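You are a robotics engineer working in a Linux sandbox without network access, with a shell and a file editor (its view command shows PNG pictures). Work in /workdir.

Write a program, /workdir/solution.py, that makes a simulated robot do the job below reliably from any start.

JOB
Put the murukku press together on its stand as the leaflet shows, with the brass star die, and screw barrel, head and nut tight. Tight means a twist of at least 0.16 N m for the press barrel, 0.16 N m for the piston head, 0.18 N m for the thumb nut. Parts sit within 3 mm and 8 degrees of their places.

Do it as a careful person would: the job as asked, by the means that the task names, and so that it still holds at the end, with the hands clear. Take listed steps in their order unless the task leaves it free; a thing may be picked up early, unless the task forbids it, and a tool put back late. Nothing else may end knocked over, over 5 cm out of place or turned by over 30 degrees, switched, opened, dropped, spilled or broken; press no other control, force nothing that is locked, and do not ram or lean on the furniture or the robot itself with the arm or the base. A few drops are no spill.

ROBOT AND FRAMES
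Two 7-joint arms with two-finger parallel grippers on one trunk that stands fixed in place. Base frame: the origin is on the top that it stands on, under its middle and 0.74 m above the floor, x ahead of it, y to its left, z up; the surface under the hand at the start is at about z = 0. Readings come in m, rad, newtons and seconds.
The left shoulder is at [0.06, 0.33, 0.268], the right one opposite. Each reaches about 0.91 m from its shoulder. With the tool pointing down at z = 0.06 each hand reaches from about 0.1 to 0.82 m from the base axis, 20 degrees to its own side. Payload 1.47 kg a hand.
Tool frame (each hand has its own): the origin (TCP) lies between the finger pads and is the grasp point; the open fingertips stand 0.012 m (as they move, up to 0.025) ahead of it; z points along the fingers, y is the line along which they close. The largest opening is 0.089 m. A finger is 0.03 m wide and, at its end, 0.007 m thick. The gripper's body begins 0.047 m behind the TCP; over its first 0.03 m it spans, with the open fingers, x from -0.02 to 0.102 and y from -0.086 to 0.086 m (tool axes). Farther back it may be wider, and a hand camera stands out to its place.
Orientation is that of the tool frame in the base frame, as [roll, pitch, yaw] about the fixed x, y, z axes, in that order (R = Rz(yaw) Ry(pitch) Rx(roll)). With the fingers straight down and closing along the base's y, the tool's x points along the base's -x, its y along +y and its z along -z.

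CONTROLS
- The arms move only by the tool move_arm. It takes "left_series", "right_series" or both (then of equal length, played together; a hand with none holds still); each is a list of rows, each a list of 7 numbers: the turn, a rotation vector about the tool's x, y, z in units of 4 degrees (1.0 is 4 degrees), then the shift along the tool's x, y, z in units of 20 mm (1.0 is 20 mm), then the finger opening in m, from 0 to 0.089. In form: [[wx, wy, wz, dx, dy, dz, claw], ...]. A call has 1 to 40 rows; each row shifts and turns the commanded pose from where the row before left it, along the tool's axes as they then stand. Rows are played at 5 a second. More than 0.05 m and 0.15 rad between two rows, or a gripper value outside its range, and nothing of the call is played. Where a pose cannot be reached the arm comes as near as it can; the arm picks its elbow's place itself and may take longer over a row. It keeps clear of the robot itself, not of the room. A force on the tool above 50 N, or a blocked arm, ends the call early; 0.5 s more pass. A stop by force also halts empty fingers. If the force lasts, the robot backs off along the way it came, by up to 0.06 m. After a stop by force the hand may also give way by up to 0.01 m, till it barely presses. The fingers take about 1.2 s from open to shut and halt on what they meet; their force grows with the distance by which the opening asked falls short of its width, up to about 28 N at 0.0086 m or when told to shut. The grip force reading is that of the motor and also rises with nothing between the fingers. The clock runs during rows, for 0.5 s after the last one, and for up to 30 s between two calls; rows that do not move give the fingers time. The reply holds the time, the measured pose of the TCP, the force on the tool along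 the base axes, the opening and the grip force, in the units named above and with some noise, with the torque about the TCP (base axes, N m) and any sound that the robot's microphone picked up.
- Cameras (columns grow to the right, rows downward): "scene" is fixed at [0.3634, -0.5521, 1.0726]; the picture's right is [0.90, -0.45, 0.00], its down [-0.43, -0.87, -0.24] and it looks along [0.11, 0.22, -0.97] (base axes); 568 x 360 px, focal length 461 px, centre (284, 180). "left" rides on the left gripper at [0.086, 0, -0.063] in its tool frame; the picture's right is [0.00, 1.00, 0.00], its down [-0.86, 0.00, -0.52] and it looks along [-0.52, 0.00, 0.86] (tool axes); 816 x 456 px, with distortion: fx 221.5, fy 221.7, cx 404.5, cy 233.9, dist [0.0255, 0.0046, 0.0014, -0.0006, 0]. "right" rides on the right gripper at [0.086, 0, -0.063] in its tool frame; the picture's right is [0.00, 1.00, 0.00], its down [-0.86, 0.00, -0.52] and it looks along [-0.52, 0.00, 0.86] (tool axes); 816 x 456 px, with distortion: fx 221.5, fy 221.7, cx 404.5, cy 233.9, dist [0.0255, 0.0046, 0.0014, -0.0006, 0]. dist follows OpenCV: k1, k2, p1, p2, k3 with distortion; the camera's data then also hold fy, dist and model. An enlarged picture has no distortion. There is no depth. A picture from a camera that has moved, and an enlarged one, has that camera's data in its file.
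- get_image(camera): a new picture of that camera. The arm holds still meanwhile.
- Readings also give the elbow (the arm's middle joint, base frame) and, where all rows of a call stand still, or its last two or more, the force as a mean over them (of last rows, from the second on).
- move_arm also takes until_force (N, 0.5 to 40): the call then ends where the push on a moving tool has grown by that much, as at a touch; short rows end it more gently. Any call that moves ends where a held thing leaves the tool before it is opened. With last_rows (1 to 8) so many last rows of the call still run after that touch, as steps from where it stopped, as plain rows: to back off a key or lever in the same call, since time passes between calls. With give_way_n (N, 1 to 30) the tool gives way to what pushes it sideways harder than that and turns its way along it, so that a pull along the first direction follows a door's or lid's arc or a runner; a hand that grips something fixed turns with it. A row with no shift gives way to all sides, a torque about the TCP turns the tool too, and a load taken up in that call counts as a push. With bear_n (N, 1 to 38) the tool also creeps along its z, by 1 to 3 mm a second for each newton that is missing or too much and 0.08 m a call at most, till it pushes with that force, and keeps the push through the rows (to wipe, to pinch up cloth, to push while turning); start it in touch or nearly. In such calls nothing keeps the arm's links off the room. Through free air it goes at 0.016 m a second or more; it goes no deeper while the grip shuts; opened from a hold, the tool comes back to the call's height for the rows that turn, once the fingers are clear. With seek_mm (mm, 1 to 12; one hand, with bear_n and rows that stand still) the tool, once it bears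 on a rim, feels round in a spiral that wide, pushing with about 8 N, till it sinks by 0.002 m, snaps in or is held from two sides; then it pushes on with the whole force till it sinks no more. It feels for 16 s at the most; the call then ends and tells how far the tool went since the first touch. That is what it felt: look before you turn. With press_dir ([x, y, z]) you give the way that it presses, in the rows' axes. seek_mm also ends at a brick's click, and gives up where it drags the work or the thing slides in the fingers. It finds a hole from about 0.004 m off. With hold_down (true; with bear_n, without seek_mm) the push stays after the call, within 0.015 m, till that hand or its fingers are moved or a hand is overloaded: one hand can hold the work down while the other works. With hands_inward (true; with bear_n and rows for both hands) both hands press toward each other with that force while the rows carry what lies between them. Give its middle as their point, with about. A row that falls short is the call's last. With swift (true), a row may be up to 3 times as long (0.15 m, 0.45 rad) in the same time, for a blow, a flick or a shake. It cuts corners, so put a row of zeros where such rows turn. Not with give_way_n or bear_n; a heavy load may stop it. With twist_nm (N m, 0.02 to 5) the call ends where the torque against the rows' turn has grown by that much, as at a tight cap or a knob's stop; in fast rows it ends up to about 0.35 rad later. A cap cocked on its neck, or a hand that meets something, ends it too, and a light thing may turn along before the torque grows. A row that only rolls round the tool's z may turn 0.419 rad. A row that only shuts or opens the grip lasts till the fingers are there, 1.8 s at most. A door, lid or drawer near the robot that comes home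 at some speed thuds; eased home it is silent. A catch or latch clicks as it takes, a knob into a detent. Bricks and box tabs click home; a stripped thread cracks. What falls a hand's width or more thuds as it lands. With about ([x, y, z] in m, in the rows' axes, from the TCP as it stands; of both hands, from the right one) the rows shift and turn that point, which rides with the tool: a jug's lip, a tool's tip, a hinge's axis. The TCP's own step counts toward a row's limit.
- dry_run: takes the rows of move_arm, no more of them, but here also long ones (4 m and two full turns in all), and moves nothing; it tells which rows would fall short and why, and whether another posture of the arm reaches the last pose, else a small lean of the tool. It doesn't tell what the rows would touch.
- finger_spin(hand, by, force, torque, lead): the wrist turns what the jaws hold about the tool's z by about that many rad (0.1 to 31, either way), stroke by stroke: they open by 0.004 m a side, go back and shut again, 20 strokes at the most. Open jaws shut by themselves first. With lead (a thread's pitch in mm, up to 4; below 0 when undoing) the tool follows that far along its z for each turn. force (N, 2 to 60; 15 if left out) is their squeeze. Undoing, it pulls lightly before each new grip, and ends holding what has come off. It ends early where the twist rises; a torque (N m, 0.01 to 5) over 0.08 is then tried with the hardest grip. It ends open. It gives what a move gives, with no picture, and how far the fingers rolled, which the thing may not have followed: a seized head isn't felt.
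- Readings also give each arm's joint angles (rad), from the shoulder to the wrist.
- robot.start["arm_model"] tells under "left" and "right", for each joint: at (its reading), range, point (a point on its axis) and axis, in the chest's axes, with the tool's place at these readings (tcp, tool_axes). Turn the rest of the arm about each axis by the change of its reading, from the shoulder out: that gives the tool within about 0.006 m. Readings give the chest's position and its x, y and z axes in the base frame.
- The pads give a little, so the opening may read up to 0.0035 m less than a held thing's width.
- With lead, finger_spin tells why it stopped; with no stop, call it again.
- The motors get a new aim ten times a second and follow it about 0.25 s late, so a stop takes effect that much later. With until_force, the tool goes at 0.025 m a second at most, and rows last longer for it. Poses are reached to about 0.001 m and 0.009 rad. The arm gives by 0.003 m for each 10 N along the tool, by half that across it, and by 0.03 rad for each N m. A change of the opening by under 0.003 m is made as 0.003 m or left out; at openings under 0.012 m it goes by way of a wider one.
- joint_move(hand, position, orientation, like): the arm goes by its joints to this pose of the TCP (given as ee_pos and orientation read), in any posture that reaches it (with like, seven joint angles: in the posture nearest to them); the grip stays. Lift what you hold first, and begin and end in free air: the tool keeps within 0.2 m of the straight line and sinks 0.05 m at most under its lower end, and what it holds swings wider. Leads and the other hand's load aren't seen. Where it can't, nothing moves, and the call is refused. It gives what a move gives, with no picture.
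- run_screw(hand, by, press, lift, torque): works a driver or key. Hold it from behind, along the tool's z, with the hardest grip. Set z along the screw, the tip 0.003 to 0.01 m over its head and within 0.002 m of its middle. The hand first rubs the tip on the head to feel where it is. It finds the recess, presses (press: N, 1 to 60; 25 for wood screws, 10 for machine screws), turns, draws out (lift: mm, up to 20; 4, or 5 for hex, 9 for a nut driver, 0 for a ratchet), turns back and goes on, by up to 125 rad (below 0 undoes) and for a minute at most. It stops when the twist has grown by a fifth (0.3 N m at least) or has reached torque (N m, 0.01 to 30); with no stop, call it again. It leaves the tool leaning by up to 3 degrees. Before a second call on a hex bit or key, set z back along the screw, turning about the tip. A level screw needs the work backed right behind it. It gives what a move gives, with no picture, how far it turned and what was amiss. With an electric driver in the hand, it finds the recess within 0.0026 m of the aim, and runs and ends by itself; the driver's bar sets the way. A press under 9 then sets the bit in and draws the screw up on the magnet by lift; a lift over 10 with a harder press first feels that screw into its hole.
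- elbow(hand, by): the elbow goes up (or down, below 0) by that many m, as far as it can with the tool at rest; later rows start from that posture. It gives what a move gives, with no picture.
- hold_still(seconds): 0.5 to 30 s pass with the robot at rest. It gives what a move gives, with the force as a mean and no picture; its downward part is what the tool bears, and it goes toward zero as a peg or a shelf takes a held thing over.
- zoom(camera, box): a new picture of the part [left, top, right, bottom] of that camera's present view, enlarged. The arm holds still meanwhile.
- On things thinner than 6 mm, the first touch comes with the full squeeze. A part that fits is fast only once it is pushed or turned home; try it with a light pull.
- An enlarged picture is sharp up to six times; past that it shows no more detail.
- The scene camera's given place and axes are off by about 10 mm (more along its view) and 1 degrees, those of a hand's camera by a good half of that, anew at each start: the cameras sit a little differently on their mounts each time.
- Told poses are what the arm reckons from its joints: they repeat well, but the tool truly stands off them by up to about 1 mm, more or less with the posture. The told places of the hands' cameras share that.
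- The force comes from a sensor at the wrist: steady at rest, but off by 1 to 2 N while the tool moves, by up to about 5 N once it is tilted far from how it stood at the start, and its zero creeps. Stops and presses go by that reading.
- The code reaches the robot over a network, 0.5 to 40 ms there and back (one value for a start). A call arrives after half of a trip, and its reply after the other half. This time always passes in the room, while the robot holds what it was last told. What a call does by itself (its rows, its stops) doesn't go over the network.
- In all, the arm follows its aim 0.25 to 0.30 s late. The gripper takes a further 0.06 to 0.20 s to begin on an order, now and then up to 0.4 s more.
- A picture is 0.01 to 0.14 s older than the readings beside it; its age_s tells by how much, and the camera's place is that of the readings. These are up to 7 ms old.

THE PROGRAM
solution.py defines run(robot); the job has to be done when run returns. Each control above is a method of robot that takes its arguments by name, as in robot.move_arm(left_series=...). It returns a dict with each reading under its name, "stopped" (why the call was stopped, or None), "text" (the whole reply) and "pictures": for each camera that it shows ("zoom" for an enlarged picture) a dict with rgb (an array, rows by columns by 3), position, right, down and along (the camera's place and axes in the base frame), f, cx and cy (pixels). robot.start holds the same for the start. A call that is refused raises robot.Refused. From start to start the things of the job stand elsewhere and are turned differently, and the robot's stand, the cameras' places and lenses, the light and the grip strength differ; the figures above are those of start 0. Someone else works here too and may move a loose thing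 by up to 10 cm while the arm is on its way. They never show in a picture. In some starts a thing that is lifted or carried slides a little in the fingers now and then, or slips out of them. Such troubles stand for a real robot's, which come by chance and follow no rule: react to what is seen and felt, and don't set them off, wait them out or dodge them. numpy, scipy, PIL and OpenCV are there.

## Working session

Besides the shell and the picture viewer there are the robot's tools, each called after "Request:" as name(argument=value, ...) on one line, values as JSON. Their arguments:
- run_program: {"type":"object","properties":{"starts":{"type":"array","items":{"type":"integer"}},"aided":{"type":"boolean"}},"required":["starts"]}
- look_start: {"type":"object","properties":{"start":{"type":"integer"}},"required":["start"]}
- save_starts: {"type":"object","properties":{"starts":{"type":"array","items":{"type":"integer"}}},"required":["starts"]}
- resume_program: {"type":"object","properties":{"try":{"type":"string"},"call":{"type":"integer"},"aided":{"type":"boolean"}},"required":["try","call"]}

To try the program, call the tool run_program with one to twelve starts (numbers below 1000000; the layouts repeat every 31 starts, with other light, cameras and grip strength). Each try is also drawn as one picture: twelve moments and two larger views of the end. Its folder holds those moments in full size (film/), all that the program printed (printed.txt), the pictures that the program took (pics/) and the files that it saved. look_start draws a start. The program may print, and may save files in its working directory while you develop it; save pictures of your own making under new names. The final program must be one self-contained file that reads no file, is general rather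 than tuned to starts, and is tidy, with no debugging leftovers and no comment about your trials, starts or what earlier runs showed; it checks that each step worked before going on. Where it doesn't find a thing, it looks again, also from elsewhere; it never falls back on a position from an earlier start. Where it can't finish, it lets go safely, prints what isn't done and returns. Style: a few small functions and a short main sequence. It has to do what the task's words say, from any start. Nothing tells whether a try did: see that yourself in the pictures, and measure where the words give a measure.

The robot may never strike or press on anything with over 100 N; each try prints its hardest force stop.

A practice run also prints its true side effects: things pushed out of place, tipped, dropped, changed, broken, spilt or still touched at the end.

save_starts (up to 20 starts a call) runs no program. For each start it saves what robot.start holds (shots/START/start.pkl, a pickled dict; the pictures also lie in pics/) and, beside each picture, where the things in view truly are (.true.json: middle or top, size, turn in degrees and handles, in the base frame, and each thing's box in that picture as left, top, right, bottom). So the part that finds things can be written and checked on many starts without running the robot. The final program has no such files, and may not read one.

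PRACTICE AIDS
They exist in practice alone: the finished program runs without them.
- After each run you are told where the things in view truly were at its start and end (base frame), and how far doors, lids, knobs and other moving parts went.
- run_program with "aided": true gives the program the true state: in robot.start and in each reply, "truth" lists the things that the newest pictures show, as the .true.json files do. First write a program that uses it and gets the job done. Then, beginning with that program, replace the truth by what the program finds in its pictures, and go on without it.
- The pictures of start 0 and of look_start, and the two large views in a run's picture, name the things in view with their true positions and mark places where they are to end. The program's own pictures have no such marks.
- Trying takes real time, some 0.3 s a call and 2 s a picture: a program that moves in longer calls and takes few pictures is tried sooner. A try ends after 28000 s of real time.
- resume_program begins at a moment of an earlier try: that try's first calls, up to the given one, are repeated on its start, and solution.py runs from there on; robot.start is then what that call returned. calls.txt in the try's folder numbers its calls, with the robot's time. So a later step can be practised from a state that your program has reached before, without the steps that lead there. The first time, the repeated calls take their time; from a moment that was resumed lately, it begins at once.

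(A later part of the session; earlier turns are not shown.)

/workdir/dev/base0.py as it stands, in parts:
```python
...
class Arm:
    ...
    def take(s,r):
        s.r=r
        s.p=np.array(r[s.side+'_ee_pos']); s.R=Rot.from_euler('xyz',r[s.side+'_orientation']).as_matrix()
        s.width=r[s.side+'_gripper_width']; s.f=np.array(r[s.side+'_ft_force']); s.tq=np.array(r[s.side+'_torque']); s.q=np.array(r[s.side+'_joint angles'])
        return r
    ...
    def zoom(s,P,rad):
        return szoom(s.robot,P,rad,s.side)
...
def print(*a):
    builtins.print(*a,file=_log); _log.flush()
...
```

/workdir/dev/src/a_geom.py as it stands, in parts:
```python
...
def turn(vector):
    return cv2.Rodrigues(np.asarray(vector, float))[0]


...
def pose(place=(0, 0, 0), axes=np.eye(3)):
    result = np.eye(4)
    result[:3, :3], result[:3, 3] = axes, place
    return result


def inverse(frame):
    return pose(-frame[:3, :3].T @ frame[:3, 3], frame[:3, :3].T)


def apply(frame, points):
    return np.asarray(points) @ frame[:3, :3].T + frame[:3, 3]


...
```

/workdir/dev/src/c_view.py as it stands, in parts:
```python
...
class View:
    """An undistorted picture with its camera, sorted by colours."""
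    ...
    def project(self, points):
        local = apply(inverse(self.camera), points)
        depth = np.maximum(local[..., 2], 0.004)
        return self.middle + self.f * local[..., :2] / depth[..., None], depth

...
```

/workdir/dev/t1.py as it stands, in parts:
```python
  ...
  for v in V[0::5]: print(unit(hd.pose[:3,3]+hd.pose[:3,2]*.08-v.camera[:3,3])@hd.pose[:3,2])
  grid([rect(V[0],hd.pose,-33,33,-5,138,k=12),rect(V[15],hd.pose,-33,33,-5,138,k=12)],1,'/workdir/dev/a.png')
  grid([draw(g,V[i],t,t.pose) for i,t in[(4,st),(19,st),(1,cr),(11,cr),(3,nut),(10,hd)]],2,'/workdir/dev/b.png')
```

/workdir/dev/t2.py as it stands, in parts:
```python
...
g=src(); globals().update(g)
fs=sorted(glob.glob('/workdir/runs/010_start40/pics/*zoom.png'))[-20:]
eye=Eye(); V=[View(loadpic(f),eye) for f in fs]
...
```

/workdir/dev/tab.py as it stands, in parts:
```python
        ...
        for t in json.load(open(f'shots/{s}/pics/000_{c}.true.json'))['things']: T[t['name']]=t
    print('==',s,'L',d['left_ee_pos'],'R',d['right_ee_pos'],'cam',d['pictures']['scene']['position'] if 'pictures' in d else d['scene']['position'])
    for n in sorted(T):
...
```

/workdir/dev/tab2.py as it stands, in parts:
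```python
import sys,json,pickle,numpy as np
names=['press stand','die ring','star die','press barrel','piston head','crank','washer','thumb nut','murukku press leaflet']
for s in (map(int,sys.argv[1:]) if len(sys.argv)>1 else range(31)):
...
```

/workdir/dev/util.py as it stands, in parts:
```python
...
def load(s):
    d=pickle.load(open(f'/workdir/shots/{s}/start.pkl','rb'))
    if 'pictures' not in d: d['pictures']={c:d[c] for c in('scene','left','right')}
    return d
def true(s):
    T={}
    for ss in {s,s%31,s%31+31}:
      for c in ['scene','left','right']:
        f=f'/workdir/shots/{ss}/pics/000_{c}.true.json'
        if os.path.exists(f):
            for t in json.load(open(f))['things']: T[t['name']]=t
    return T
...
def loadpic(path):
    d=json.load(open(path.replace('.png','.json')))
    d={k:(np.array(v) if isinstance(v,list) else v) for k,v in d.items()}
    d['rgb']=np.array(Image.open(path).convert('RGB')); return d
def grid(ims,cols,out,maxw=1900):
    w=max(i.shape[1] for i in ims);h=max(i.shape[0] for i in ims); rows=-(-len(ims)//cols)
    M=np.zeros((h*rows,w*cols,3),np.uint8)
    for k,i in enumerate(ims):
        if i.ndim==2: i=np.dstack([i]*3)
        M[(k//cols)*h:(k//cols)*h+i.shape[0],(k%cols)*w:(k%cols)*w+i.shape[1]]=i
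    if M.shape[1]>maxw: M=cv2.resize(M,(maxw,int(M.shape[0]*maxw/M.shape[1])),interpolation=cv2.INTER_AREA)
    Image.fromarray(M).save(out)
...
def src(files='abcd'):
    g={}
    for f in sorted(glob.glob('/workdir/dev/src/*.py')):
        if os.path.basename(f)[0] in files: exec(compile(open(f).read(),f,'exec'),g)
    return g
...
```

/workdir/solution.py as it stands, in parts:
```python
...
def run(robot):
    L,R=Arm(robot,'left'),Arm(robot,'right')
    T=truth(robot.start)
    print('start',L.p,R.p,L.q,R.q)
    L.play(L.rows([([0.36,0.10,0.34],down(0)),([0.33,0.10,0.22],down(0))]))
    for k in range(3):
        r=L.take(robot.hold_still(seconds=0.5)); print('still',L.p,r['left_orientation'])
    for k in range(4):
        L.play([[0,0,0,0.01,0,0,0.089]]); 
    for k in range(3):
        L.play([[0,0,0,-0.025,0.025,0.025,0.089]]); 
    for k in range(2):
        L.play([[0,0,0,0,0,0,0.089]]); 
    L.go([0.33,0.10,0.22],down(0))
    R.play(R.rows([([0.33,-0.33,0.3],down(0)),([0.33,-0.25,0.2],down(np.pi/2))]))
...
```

View /workdir/dev/b.png

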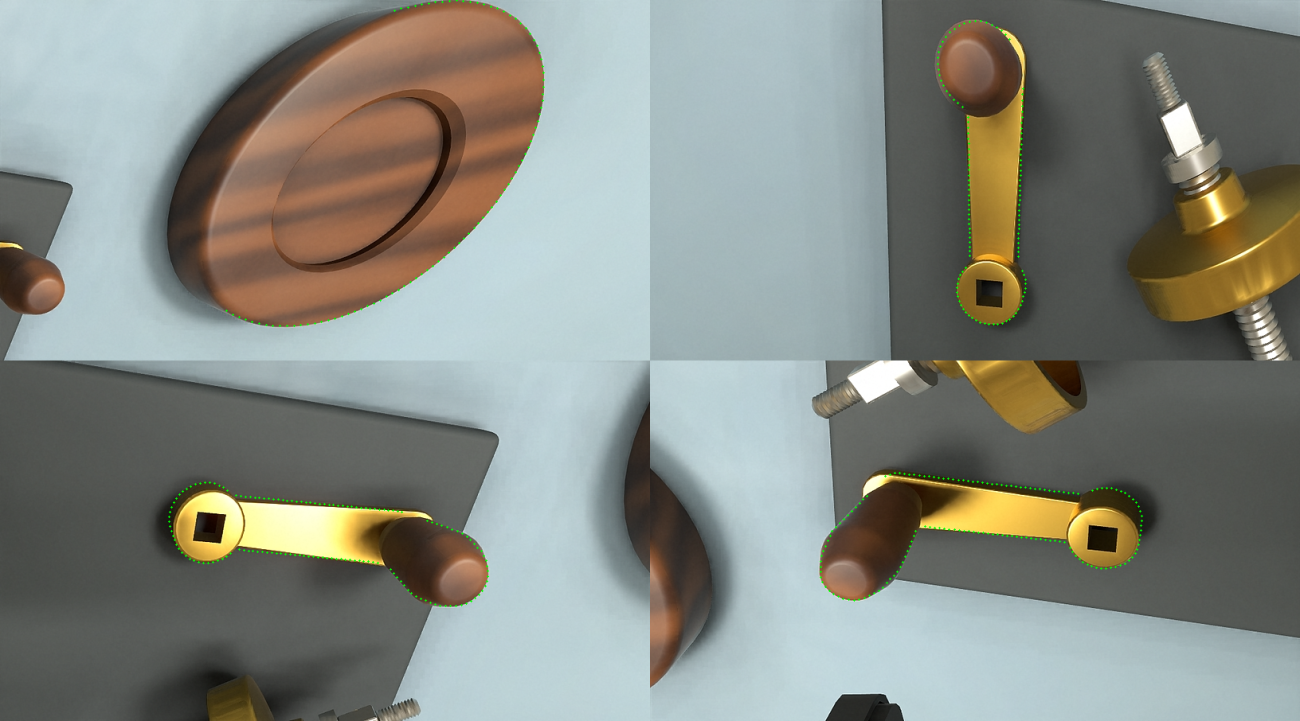

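```bash
cd /workdir/dev; cat > t3.py <<'E'
from util import *
g=src(); globals().update(g)
def tip(w): return math.sqrt(0.055**2-(w/2-0.009)**2)-0.0298
def boxes(w):
    h,t=w/2,tip(w); B=[]
    for s in(-1,1):
        B+=[((-.015,.015),(s*h,s*(h+.0075)),(t-.015,t)),((-.016,.016),(s*h,s*(h+.014)),(t-.04,t-.015)),((-.016,.016),(s*h,s*(h+.036)),(t-.062,t-.036))]
    B+=[((-.02,.02),(-h-.042,h+.042),(-.095,-.047)),((-.04,.04),(-.055,.055),(-.16,-.077)),((.06,.11),(-.025,.025),(-.095,-.045)),((-.075,0),(-.02,.02),(-.14,-.07))]
    return B
def wire(v,T,w,im):
    for b in boxes(w):
        P=apply(T,box(*b)); uv=v.project(P)[0]
        for i in range(8):
            for k in(1,2,4):
                if not i&k: cv2.line(im,tuple(np.int32(uv[i])),tuple(np.int32(uv[i|k])),(0,255,0),1)
    return im
ims=[]
d=load(1); T=pose(d['right_ee_pos'],Rotation.from_euler('xyz',d['right_orientation']).as_matrix())
p=d['pictures']['scene']; p=dict(p); k=3; p['rgb']=cv2.resize(p['rgb'][:200,170:420],None,fx=k,fy=k,interpolation=cv2.INTER_CUBIC); p['f']*=k; p['cx']=(p['cx']-170)*k; p['cy']*=k
v=View(p,Eye()); ims.append(wire(v,T,.089,v.rgb.copy()))
for f,w in[('007_start18/pics/'+os.path.basename(sorted(glob.glob('/workdir/runs/007_start18/pics/*zoom.png'))[i]),w) for i,w in[(6,.0048),(5,.058)]]:
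    p=loadpic('/workdir/runs/'+f); v=View(p,Eye()); d=load(18); c=View(d['pictures']['left'],Eye()).told
    T0=pose(d['left_ee_pos'],Rotation.from_euler('xyz',d['left_orientation']).as_matrix()); M=inverse(T0)@c
    ims.append(wire(v,v.told@inverse(M),w,v.rgb.copy()))
for s in range(12):
    d=load(s)
    for h in['left','right']:
        T0=pose(d[h+'_ee_pos'],Rotation.from_euler('xyz',d[h+'_orientation']).as_matrix()); M=inverse(T0)@View(d['pictures'][h],Eye()).told
        if h=='left': print(s,M[:3,3],M[:3,2].round(2),d['pictures'][h]['f'],d['pictures'][h]['rgb'].shape)
d=load(2); t=true(2)['murukku press leaflet']; F=pose([*t['centre'][:2],0],turn(np.radians(t['yaw'])*Z))@pose([0,-.0965,0],turn(-np.radians(28)*X))
v=View(d['pictures']['left'],Eye()); uu,ss=np.meshgrid(np.arange(-240,240,.6)*MM,np.arange(310,-20,-.6)*MM)
uv=v.project(apply(F,np.stack([uu,0*uu,ss],-1)))[0].astype(np.float32); im=cv2.remap(v.rgb,uv[...,0],uv[...,1],1)
for a in range(-200,240,50): cv2.putText(im,'|%d'%a,(int((a+240)/.6),540),0,.4,(255,0,0))
for a in range(0,300,50): cv2.putText(im,'_%d'%a,(0,int((310-a)/.6)),0,.4,(255,0,0))
ims.append(im)
grid(ims,2,'/workdir/dev/a.png')
for f in sorted(glob.glob('/workdir/runs/010_start40/pics/*_right.png'))[::5]:
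    rgb=loadpic(f)['rgb'].astype(float)+6; L=np.log(rgb); red=(L[...,0]-L[...,1])[rgb[...,1]>110]; w=(L[...,0]-L[...,2])[rgb[...,1]>110]
    print(np.percentile(red,[10,25,50]).round(3),np.percentile(w,[10,25,50]).round(3),np.percentile(rgb[...,1][rgb[...,1]>110],[50]))
E
python3 t3.py
```

```text
0 [ 0.0851  0.0002 -0.0638] [-0.52  0.    0.86] 221.5 (456, 816, 3)
1 [ 0.0857  0.0008 -0.0637] [-0.52 -0.    0.86] 221.5 (456, 816, 3)
2 [ 0.0869 -0.0002 -0.0627] [-0.52 -0.    0.86] 221.5 (456, 816, 3)
3 [ 0.0862 -0.0008 -0.0636] [-0.52 -0.    0.86] 221.5 (456, 816, 3)
4 [ 0.085   0.0001 -0.0639] [-0.52  0.    0.86] 221.5 (456, 816, 3)
5 [ 0.0867  0.0004 -0.0635] [-0.52 -0.    0.86] 221.5 (456, 816, 3)
6 [ 0.0857  0.0012 -0.0637] [-0.52 -0.    0.86] 221.5 (456, 816, 3)
7 [ 0.0868  0.0003 -0.0638] [-0.52  0.    0.86] 221.5 (456, 816, 3)
8 [ 0.0835  0.0004 -0.06  ] [-0.52 -0.    0.86] 221.5 (456, 816, 3)
9 [ 0.0859  0.0007 -0.0638] [-0.52 -0.    0.86] 221.5 (456, 816, 3)
10 [ 0.0855  0.0005 -0.0635] [-0.52 -0.    0.86] 221.5 (456, 816, 3)
11 [ 0.0865 -0.0011 -0.0636] [-0.52 -0.    0.86] 221.5 (456, 816, 3)
[-0.115 -0.107 -0.016] [-0.119 -0.112  0.03 ] [157.]
[-0.113 -0.107 -0.097] [-0.128 -0.121 -0.109] [165.]
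[-0.114 -0.109 -0.102] [-0.125 -0.118 -0.107] [167.]
[-0.114 -0.109 -0.102] [-0.129 -0.124 -0.112] [182.]
[-0.116 -0.11  -0.103] [-0.125 -0.119 -0.112] [167.]
[-0.114 -0.108 -0.101] [-0.126 -0.119 -0.108] [165.]
```

View /workdir/dev/a.png

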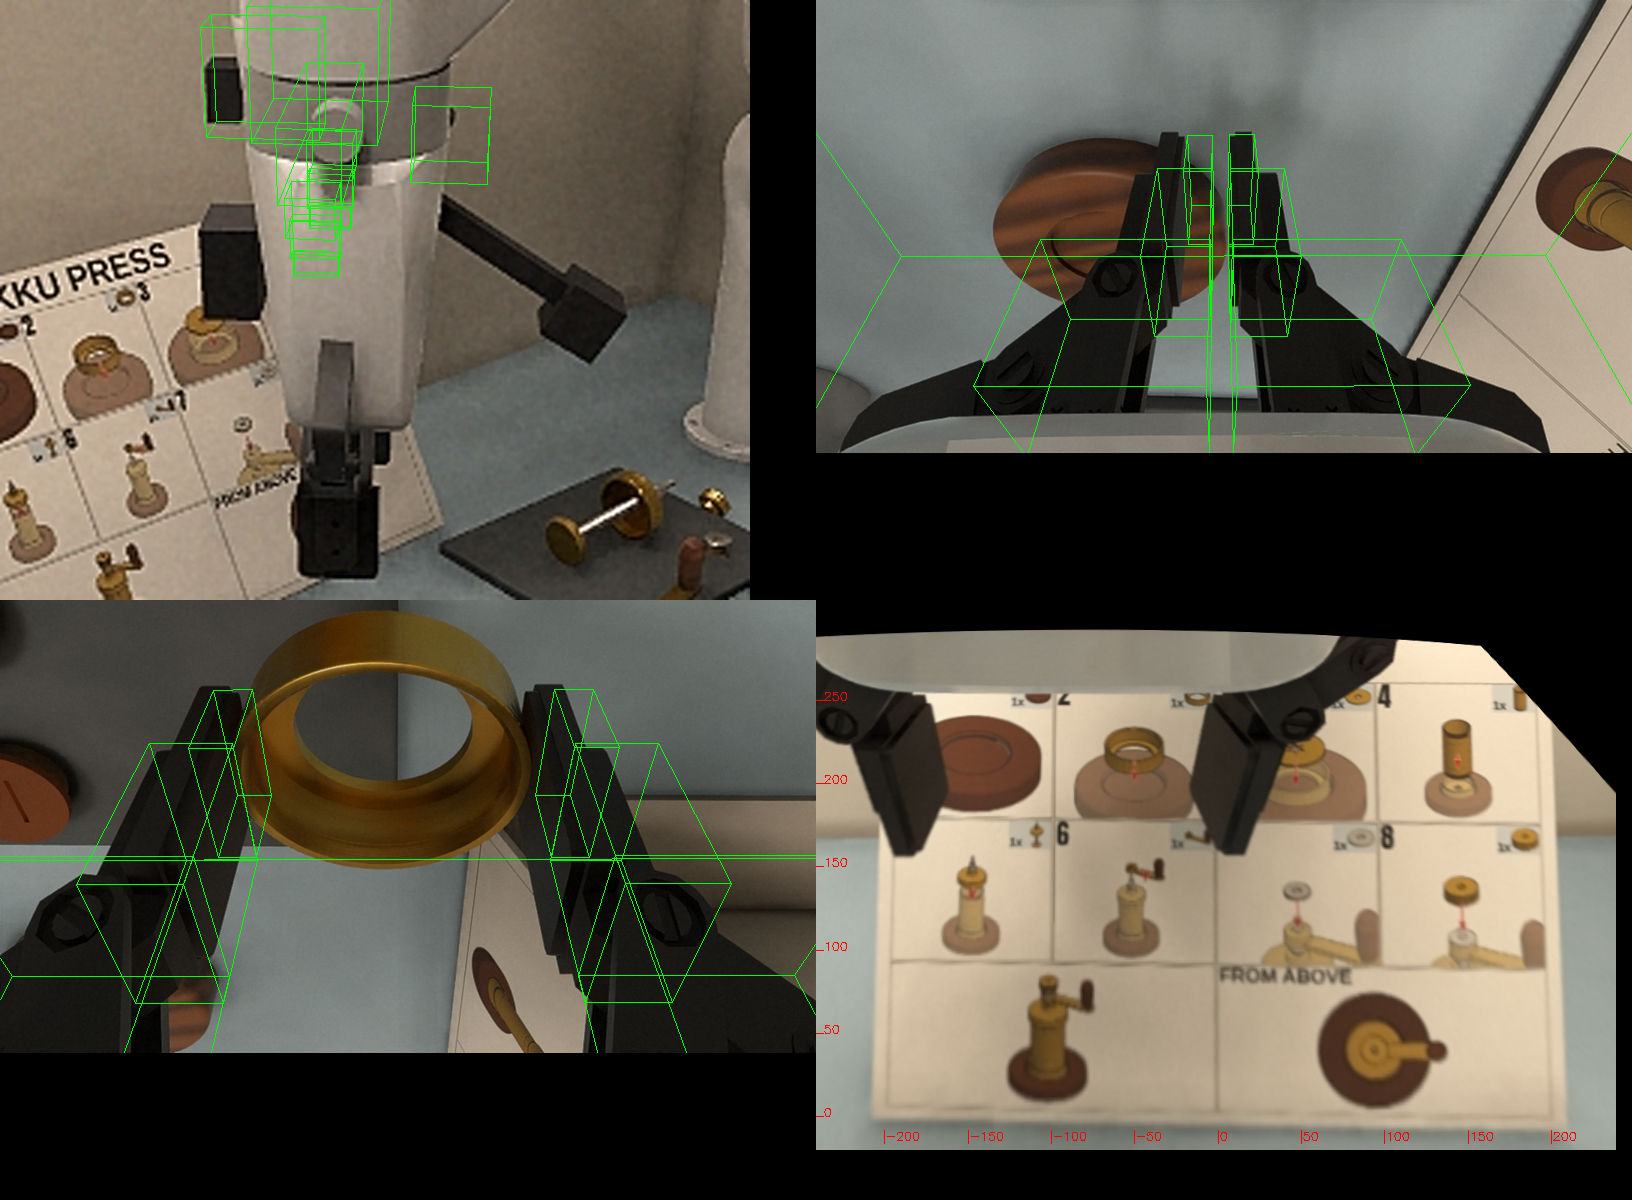

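```bash
cd /workdir; ls; ls dev dev/src runs; cat dev/src/a_geom.py dev/src/b_parts.py
```

```text
dev
pics
runs
shots
solution.py
start0
dev:
a.png
b.png
base0.py
kin0.py
m0.png
m1.png
m2.png
m3.png
mont.py
src
t1.py
t2.py
t3.py
tab.py
tab.txt
tab2.py
util.py

dev/src:
a_geom.py
b_parts.py
c_view.py
d_fit.py

runs:
002_start1
004_start1
005_start18
006_start18
007_start18
008_start18
010_start40
"""Puts the murukku press together: ring, star die, barrel, piston head, crank, washer, thumb nut."""
import itertools
import math

import cv2
import numpy as np
from scipy import ndimage
from scipy.spatial import cKDTree
from scipy.spatial.transform import Rotation

MM = 0.001
X, Y, Z = np.eye(3)
DOWN = np.diag([-1.0, 1.0, -1.0])


class Trouble(Exception):
    """A step did not work out."""


# ---------------------------------------------------------------- geometry

def unit(v):
    return np.asarray(v, float) / np.linalg.norm(v)


def turn(vector):
    return cv2.Rodrigues(np.asarray(vector, float))[0]


def turn_vector(matrix):
    return Rotation.from_matrix(matrix).as_rotvec()


def swing(a, b):
    """The shortest turn that takes the direction a to b."""
    axis = np.cross(a, b)
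    if np.linalg.norm(axis) < 1e-9:
        return np.eye(3) if np.dot(a, b) > 0 else turn(math.pi * unit(np.cross(a, [0.6, 0.48, 0.64])))
    return turn(unit(axis) * math.atan2(np.linalg.norm(axis), np.dot(a, b)))


def level(angle):
    return np.array([math.cos(angle), math.sin(angle), 0.0])


def bearing(v):
    return math.atan2(v[1], v[0])


def wrap(angle, period=2 * math.pi):
    return (angle + period / 2) % period - period / 2


def pose(place=(0, 0, 0), axes=np.eye(3)):
    result = np.eye(4)
    result[:3, :3], result[:3, 3] = axes, place
    return result


def inverse(frame):
    return pose(-frame[:3, :3].T @ frame[:3, 3], frame[:3, :3].T)


def apply(frame, points):
    return np.asarray(points) @ frame[:3, :3].T + frame[:3, 3]


def shifted(frame, shift):
    return pose(frame[:3, 3] + shift, frame[:3, :3])


def from_above(place, yaw):
    """A tool pose with the fingers straight down; at yaw 0 they close along y."""
    return pose(place, turn(yaw * Z) @ DOWN)


def tilt_of(frame):
    return math.degrees(math.acos(np.clip(frame[2, 2], -1, 1)))


def gap(a, b):
    return float(np.linalg.norm(a[:3, 3] - b[:3, 3]))


def box(x, y, z):
    return np.array(list(itertools.product(x, y, z)), float)


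def lathe(*profile, x=0.0):
    """The corners of a convex body of revolution; the profile is (radius, height) in mm."""
    angles = np.linspace(0, 2 * math.pi, 48, endpoint=False)
    return MM * np.vstack([np.c_[x + r * np.cos(angles), r * np.sin(angles), np.full(48, z)] for r, z in profile])


def in_polygon(points, polygon):
    """How far points lie inside a convex polygon whose corners run counter-clockwise."""
    edges = np.roll(polygon, -1, 0) - polygon
    inward = np.c_[-edges[:, 1], edges[:, 0]] / (np.linalg.norm(edges, axis=1)[:, None] + 1e-12)
    return (points @ inward.T - (polygon * inward).sum(1)).min(1)


def hull_order(points):
    return cv2.convexHull(points.astype(np.float32), returnPoints=False)[:, 0]


def ramp(value, low, high):
    return np.clip((value - low) / (high - low), 0, 1)


# ---------------------------------------------------------------- the things

class Thing:
    """Convex pieces, each with its colour, round an upright z axis that starts at the foot."""

    def __init__(self, name, pieces, hole=()):
        self.name, self.pieces, self.hole = name, pieces, hole
        self.corners = np.vstack([points for _, points in pieces])
        self.pose = None


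def make_things():
    things = [
        Thing("stand", [("wood", lathe((58, 0), (58, 18), (57, 20.8), (54.5, 22)))]),
        Thing("ring", [("brass", lathe((29, 0), (29, 16)))], [lathe((18, 0)), lathe((18, 3)), lathe((25.5, 16))]),
        Thing("die", [("brass", lathe((24.5, 0), (24.5, 2.4)))]),
        Thing("barrel", [("brass", lathe((24.5, 0), (25, 8), (25, 87), (24.5, 95)))]),
        Thing("head", [("brass", lathe((22, 0), (22, 6))), ("brass", lathe((8, 6), (8, 14))),
                       ("steel", lathe((6, 14), (6, 103))), ("brass", lathe((29, 72), (29, 86))),
                       ("brass", lathe((11, 86), (11, 98))), ("steel", lathe((9, 103), (9, 108))),
                       ("steel", lathe((5, 108), (5, 118))), ("steel", lathe((3, 118), (3, 131)))]),
        Thing("crank", [("brass", lathe((10.5, 0), (10.5, 10))), ("brass", MM * box((0, 68), (-6, 6), (0, 4))),
                        ("wood", lathe((6, 4), (9, 25), (9, 36), (5, 46), x=63))]),
        Thing("washer", [("steel", lathe((11, 0), (11, 3)))]),
        Thing("nut", [("brass", lathe((8, 0), (8, 5))), ("brass", lathe((14, 5), (14, 14)))]),
    ]
    return {thing.name: thing for thing in things}
```

```bash
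cd /workdir; cat dev/src/c_view.py dev/src/d_fit.py
```

```text
# ---------------------------------------------------------------- pictures

class Eye:
    """A camera's mounting error, to be learnt from its pictures."""

    def __init__(self):
        self.error = np.eye(4)


class View:
    """An undistorted picture with its camera, sorted by colours."""

    def __init__(self, picture, eye, hiding=()):
        axes = Rotation.from_matrix(np.c_[picture["right"], picture["down"], picture["along"]]).as_matrix()
        self.told, self.eye = pose(picture["position"], axes), eye
        self.f, self.middle = picture["f"], np.array([picture["cx"], picture["cy"]]) - 0.5
        rgb = np.ascontiguousarray(picture["rgb"])
        self.seen = np.ones(rgb.shape[:2], np.uint8)
        if "dist" in picture:
            lens = np.array([[self.f, 0, self.middle[0]], [0, picture["fy"], self.middle[1]], [0, 0, 1]])
            plain = np.array([[self.f, 0, self.middle[0]], [0, self.f, self.middle[1]], [0, 0, 1]])
            rgb, white = (cv2.undistort(image, lens, np.array(picture["dist"]), None, plain)
                          for image in (rgb, 255 * self.seen))
            self.seen = (white == 255).astype(np.uint8)
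        self.rgb, self.maps = rgb, {}
        for corners in hiding:
            self.paint(self.seen, corners, 0)

    @property
    def camera(self):
        return self.told @ self.eye.error

    def project(self, points):
        local = apply(inverse(self.camera), points)
        depth = np.maximum(local[..., 2], 0.004)
        return self.middle + self.f * local[..., :2] / depth[..., None], depth

    def paint(self, image, corners, value):
        pixels = np.clip(self.project(corners)[0], -2e4, 2e4)
        cv2.fillConvexPoly(image, np.int32(np.round(pixels[hull_order(pixels)])), value)

    def colour(self, name):
        """For each pixel how much it looks like that stuff, from 0 to 1; NaN where the view is blocked."""
        if name not in self.maps:
            self.maps[name] = np.where(self.seen, likeness(self.rgb, name), np.nan).astype(np.float32)
        return self.maps[name]

    def sample(self, name, pixels):
        """The colour's likeness at these pixels; NaN outside the picture."""
        coordinates = np.moveaxis(pixels[..., ::-1], -1, 0)
        return ndimage.map_coordinates(self.colour(name), coordinates, order=1, cval=np.nan)


def likeness(rgb, name):
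    smooth = cv2.GaussianBlur(rgb.astype(np.float32), (0, 0), 0.8)
    r, g, b = np.moveaxis(np.log(smooth + 6), -1, 0)
    yellow, red = 2 * g - r - b, r - g
    glare = ramp(smooth[..., :2].min(-1), 232, 248)
    if name == "brass":
        return np.maximum(ramp(g - b, 0.15, 0.55) * ramp(yellow, 0.05, 0.3), glare)
    if name == "wood":
        return ramp(red, 0.05, 0.3) * ramp(-yellow, -0.25, -0.05)
    raise ValueError(name)


# ---------------------------------------------------------------- fitting outlines to pictures

def trace(view, corners, spacing):
    """Points along the outline of a convex piece: in space, in the picture, their outward normals, the polygon."""
    pixels, depth = view.project(corners)
    order = hull_order(pixels)
    polygon, ahead = pixels[order], np.roll(order, -1)
    edges = pixels[ahead] - polygon
    lengths = np.linalg.norm(edges, axis=1) + 1e-9
    ends = np.cumsum(lengths)
    count = int(np.clip(ends[-1] * depth.mean() / view.f / spacing, 12, 150))
    along = (np.arange(count) + 0.5) * ends[-1] / count
    edge = np.searchsorted(ends, along)
    share = (1 - (ends[edge] - along) / lengths[edge])[:, None]
    points = corners[order[edge]] * (1 - share) + corners[ahead[edge]] * share
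    normals = np.c_[edges[edge, 1], -edges[edge, 0]] / lengths[edge, None]
    return points, view.project(points)[0], normals, polygon


def outline(view, thing, frame, others=(), colours=("brass", "wood")):
    """The visible outline of a thing, piece by piece: colour, points, pixels, normals."""
    traced = [(colour, *trace(view, apply(frame, corners), 1.5 * MM)) for colour, corners in thing.pieces]
    margin = 1.0 * MM * view.f / view.project(frame[:3, 3])[1]
    covers = [polygon for *_, polygon in traced] + list(others)
    result = []
    for index, (colour, points, pixels, normals, _) in enumerate(traced):
        if colour in colours:
            free = np.ones(len(points), bool)
            for other, polygon in enumerate(covers):
                if other != index:
                    free &= in_polygon(pixels, polygon) < -margin
            result.append((colour, points[free], pixels[free], normals[free]))
    rims = [trace(view, apply(frame, corners), 1.5 * MM) for corners in thing.hole]
    for points, pixels, normals, own in rims:
        free = np.ones(len(points), bool)
        for *_, polygon in rims:
            free &= (polygon is own) | (in_polygon(pixels, polygon) > 0)
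        for polygon in others:
            free &= in_polygon(pixels, polygon) < -margin
        result.append((thing.pieces[0][0], points[free], pixels[free], -normals[free]))
    return [piece for piece in result if len(piece[1])]


def find_edges(view, colour, pixels, normals, reach):
    """Where along each normal the colour ends, in pixels, and how clearly; NaN where that is hidden."""
    step = max(0.6, reach / 8)
    offsets = step * np.arange(-11, 12)
    profile = view.sample(colour, pixels[:, None] + offsets[:, None] * normals[:, None])
    hidden = np.isnan(profile[:, 8:15]).any(1)
    drop = np.nan_to_num(profile[:, :-1] - profile[:, 1:])
    where = (offsets[1:] + offsets[:-1]) / 2
    window = np.ones(5)
    strength = ndimage.convolve1d(drop, window, mode="constant")
    best = np.argmax(strength * np.exp(-0.5 * (where / (8 * step)) ** 2), 1)
    near = np.maximum(drop, 0) * (np.abs(np.arange(len(where)) - best[:, None]) <= 3)
    found = (near * where).sum(1) / (near.sum(1) + 1e-6)
    return found, np.where(hidden, np.nan, np.clip(strength[np.arange(len(best)), best], 0, 1))


def edge_terms(view, thing, frame, others, reach, colours):
    """Misses of the outline in m, their clearness, and their slopes for the thing's and the camera's motion."""
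    camera, terms = view.camera, []
    for colour, points, pixels, normals in outline(view, thing, frame, others, colours):
        local = apply(inverse(camera), points)
        scale = np.maximum(local[:, 2], 0.004) / view.f
        miss, clear = find_edges(view, colour, pixels, normals, reach / scale.mean())
        slope = np.c_[normals, -(normals * (pixels - view.middle) / view.f).sum(1)]
        world = slope @ camera[:3, :3].T
        terms.append(np.c_[miss * scale, clear, scale, world, np.cross(points - frame[:3, 3], world),
                           -slope, -np.cross(local, slope)])
    terms = np.vstack(terms) if terms else np.zeros((0, 15))
    return terms[~np.isnan(terms[:, 1])]


def silhouettes(view, things):
    polygons = []
    for thing in things:
        for _, corners in thing.pieces:
            pixels = view.project(apply(thing.pose, corners))[0]
            polygons.append(pixels[hull_order(pixels)])
    return polygons


def nudge(frame, step):
    return pose(frame[:3, 3] + step[:3], turn(step[3:]) @ frame[:3, :3])


LOOSE = np.array([0.02, 0.02, 0.02, 0.5, 0.5, 0.5])
LEVEL = np.array([0.02, 0.02, 0.02, 1e-5, 1e-5, 0.5])
RESTING = np.array([0.02, 0.02, 1e-6, 1e-5, 1e-5, 0.5])
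COARSE_TO_FINE = MM * np.array([10, 10, 7, 5, 3, 2, 1.5, 1, 1])


def solve_step(terms, slopes, reach, prior, moved):
    """A robust least-squares step that shrinks the misses, held back by the prior's spreads."""
    miss, clear, pixel = terms[:, 0], terms[:, 1], terms[:, 2]
    spread, step = np.maximum(reach / 3, pixel), np.zeros(len(prior))
    for _ in range(3):
        weight = clear ** 2 / (spread ** 2 + (miss - slopes @ step) ** 2) / 10
        step = np.linalg.solve(slopes.T * weight @ slopes + np.diag(prior ** -2.0),
                               slopes.T @ (weight * miss) - moved / prior ** 2)
    return step, float(np.mean((clear > 0.35) & (np.abs(miss - slopes @ step) < 0.6 * MM + pixel)))


def change(start, frame):
    return np.r_[frame[:3, 3] - start[:3, 3], turn_vector(frame[:3, :3] @ start[:3, :3].T)]


def fit(thing, start, views, freedom=LOOSE, reaches=COARSE_TO_FINE, others=(), colours=("brass", "wood")):
    """The pose near start at which the thing's outline matches the pictures, and the share of it that does."""
    frame, match, covers = start, 0.0, [silhouettes(view, others) for view in views]
    for reach in reaches:
        terms = np.vstack([edge_terms(view, thing, frame, cover, reach, colours) for view, cover in zip(views, covers)])
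        if len(terms) < 12:
            return frame, 0.0
        step, match = solve_step(terms, terms[:, 3:9], reach, freedom, change(start, frame))
        frame = nudge(frame, step)
    return frame, match


def fit_mounting(eye, stand, views):
    """Learns a camera's mounting error, and the stand's place, from pictures of the stand from many sides."""
    start, match = stand.pose, 0.0
    prior = np.r_[RESTING, [0.008] * 3, [0.015] * 3]
    for reach in np.r_[0.02, 0.02, COARSE_TO_FINE]:
        terms = np.vstack([edge_terms(view, stand, stand.pose, (), reach, ("wood",)) for view in views])
        moved = np.r_[change(start, stand.pose), change(np.eye(4), eye.error)]
        step, match = solve_step(terms, terms[:, 3:], reach, prior, moved)
        stand.pose = nudge(stand.pose, step[:6])
        eye.error = eye.error @ pose(step[6:9], turn(step[9:]))
    return match
```

```bash
cd /workdir; cat dev/util.py dev/kin0.py dev/base0.py; cat dev/tab2.py
```

```text
import json,pickle,numpy as np,cv2,sys,os
from PIL import Image
sys.path.insert(0,'/workdir/dev')
np.set_printoptions(precision=4,suppress=True,linewidth=160)
def load(s):
    d=pickle.load(open(f'/workdir/shots/{s}/start.pkl','rb'))
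    if 'pictures' not in d: d['pictures']={c:d[c] for c in('scene','left','right')}
    return d
def true(s):
    T={}
    for ss in {s,s%31,s%31+31}:
      for c in ['scene','left','right']:
        f=f'/workdir/shots/{ss}/pics/000_{c}.true.json'
        if os.path.exists(f):
            for t in json.load(open(f))['things']: T[t['name']]=t
    return T
def proj(pic,P):
    d=np.asarray(P)-pic['position']; z=d@pic['along']
    x=(d@pic['right'])/z; y=(d@pic['down'])/z
    if 'dist' in pic:
        k1,k2,p1,p2,_=pic['dist']; r=x*x+y*y; g=1+k1*r+k2*r*r
        x,y=x*g+2*p1*x*y+p2*(r+2*x*x),y*g+p1*(r+2*y*y)+2*p2*x*y
    return np.stack([pic['cx']+pic['f']*x,pic['cy']+pic.get('fy',pic['f'])*y],-1)
def loadpic(path):
    d=json.load(open(path.replace('.png','.json')))
    d={k:(np.array(v) if isinstance(v,list) else v) for k,v in d.items()}
    d['rgb']=np.array(Image.open(path).convert('RGB')); return d
def grid(ims,cols,out,maxw=1900):
    w=max(i.shape[1] for i in ims);h=max(i.shape[0] for i in ims); rows=-(-len(ims)//cols)
    M=np.zeros((h*rows,w*cols,3),np.uint8)
    for k,i in enumerate(ims):
        if i.ndim==2: i=np.dstack([i]*3)
        M[(k//cols)*h:(k//cols)*h+i.shape[0],(k%cols)*w:(k%cols)*w+i.shape[1]]=i
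    if M.shape[1]>maxw: M=cv2.resize(M,(maxw,int(M.shape[0]*maxw/M.shape[1])),interpolation=cv2.INTER_AREA)
    Image.fromarray(M).save(out)
import glob
def src(files='abcd'):
    g={}
    for f in sorted(glob.glob('/workdir/dev/src/*.py')):
        if os.path.basename(f)[0] in files: exec(compile(open(f).read(),f,'exec'),g)
    return g
def draw(g,view,thing,frame,im=None,col=(0,255,0)):
    if im is None: im=view.rgb.copy()
    for c,P,uv,n in g['outline'](view,thing,frame,colours=('brass','wood','steel')):
        for u,v in uv:
            if abs(u)<5000 and abs(v)<5000: cv2.circle(im,(int(round(u)),int(round(v))),1,col,-1)
    return im
import numpy as np, cv2
def rot(v): return cv2.Rodrigues(np.asarray(v,float))[0]
def rotvec(R): return cv2.Rodrigues(R)[0].ravel()
def unit(v): v=np.asarray(v,float); return v/np.linalg.norm(v)
class Kin:
    def __init__(s,start,side):
        m=start['arm_model'][side]; c=np.array(start['chest position'])
        s.q0=np.array(m['at']); s.lim=np.array(m['range']); s.pt=np.array(m['point'])+c; s.ax=np.array(m['axis']); s.ax/=np.linalg.norm(s.ax,axis=1)[:,None]
        s.p0=np.array(m['tcp'])+c; s.R0=np.array(m['tool_axes']).T
    def fk(s,q):
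        R=np.eye(3); t=np.zeros(3); P=[];A=[]
        for i in range(7):
            P.append(R@s.pt[i]+t); A.append(R@s.ax[i])
            Ri=rot(s.ax[i]*(q[i]-s.q0[i])); t=t+R@(s.pt[i]-Ri@s.pt[i]); R=R@Ri
        return R@s.p0+t,R@s.R0,np.array(P),np.array(A)
    def ik(s,q,p,R,n=30):
        q=np.array(q,float)
        for _ in range(n):
            p1,R1,P,A=s.fk(q)
            e=np.r_[p-p1,0.2*rotvec(R@R1.T)]
            if np.linalg.norm(e)<2e-4: break
            J=np.vstack([np.cross(A,p1-P).T,0.2*A.T])
            dq=J.T@np.linalg.solve(J@J.T+1e-4*np.eye(6),e)
            q=np.clip(q+dq*min(1,0.3/np.abs(dq).max()),s.lim[:,0],s.lim[:,1])
        return q,np.linalg.norm(e)
import time
import numpy as np
from scipy.spatial.transform import Rotation as Rot
def down(yaw=0.0):
    return Rot.from_euler('z',yaw).as_matrix()@np.diag([-1.,1,-1])
class Arm:
    def __init__(s,robot,side):
        s.robot,s.side=robot,side
        s.take(robot.start); s.claw=0.089 if s.width>0.085 else 0.0
    def take(s,r):
        s.r=r
        s.p=np.array(r[s.side+'_ee_pos']); s.R=Rot.from_euler('xyz',r[s.side+'_orientation']).as_matrix()
        s.width=r[s.side+'_gripper_width']; s.f=np.array(r[s.side+'_ft_force']); s.tq=np.array(r[s.side+'_torque']); s.q=np.array(r[s.side+'_joint angles'])
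        return r
    def rows(s,way,step=0.04,turn=0.13):
        p,R=s.p,s.R; out=[]
        for p1,R1 in way:
            p1=np.array(p1,float)
            w=Rot.from_matrix(R.T@R1).as_rotvec()
            n=max(1,int(np.ceil(max(np.linalg.norm(p1-p)/step,np.linalg.norm(w)/turn))))
            d=(p1-p)/n
            for i in range(n):
                out.append([*(np.degrees(w/n)/4),*(R.T@d/0.02),s.claw])
                R=R@Rot.from_rotvec(w/n).as_matrix()
            p=p1
        return [[float(x) for x in r] for r in out]
    def play(s,rows,**k):
        for i in range(0,len(rows),40):
            t=time.time()
            r=s.take(s.robot.move_arm(**{s.side+'_series':rows[i:i+40]},**k))
            print('  [%s %d rows %.1fs] t=%s p=%s f=%s tq=%s w=%s stop=%.70s'%(s.side,len(rows),time.time()-t,r['time'],s.p,s.f,s.tq,s.width,r['stopped']))
            if r['stopped']: break
        return r
    def go(s,p,R=None,step=0.04,**k):
        return s.play(s.rows([(p,s.R if R is None else R)],step),**k)
    def grip(s,w):
        s.claw=w
        return s.play([[0,0,0,0,0,0,w]]*1)
    def zoom(s,P,rad):
        return szoom(s.robot,P,rad,s.side)
def truth(r):
    return {t['name']:t for t in r['truth']}
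import builtins
_log=open('log.txt','w')
def print(*a):
    builtins.print(*a,file=_log); _log.flush()
def show(r,names):
    T=truth(r)
    for n in names:
        if n in T: print('   TRUTH',n,T[n]['centre'],T[n]['yaw'],T[n]['tilt'],T[n]['foot_top_z'])
def szoom(robot,P,rad,cam='scene'):
    pic=robot.get_image(camera=cam)['pictures'][cam]
    d=np.array(P)-pic['position']; z=d@pic['along']
    u=pic['cx']+pic['f']*(d@pic['right'])/z; v=pic['cy']+pic['f']*(d@pic['down'])/z
    H,W=pic['rgb'].shape[:2]
    h=min(max(pic['f']*rad/z,H/12),H/2); w=h*W/H
    u=min(max(u,w),W-w); v=min(max(v,h),H-h)
    return robot.zoom(camera=cam,box=[int(u-w),int(v-h),int(u+w),int(v+h)])
def extra(r): print('   >>',[l for l in r['text'].split('\n') if not l.startswith(('left_','right_','chest','time'))])
def frame(z,x):
    z=np.array(z,float); z/=np.linalg.norm(z); x=np.array(x,float); x=x-z*(x@z); x/=np.linalg.norm(x)
    return np.c_[x,np.cross(z,x),z]
import sys,json,pickle,numpy as np
names=['press stand','die ring','star die','press barrel','piston head','crank','washer','thumb nut','murukku press leaflet']
for s in (map(int,sys.argv[1:]) if len(sys.argv)>1 else range(31)):
    T={}
    for c in ['scene','left','right']:
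        for t in json.load(open(f'shots/{s}/pics/000_{c}.true.json'))['things']: T[t['name']]=t
    o='%2d '%s
    for n in names:
        if n in T:
            t=T[n]; c=t['centre']
            if n in('press stand','star die','washer'): o+='|%4d %4d'%(c[0]*1000,c[1]*1000)
            elif n.startswith('mur'): o+='|%4d %4d y%4d'%(c[0]*1000,c[1]*1000,t['yaw'])
            else: o+='|%4d %4d %2d t%3d'%(c[0]*1000,c[1]*1000,c[2]*1000,t['tilt'])
        else: o+='| ?'
    print(o)
print(names)
```

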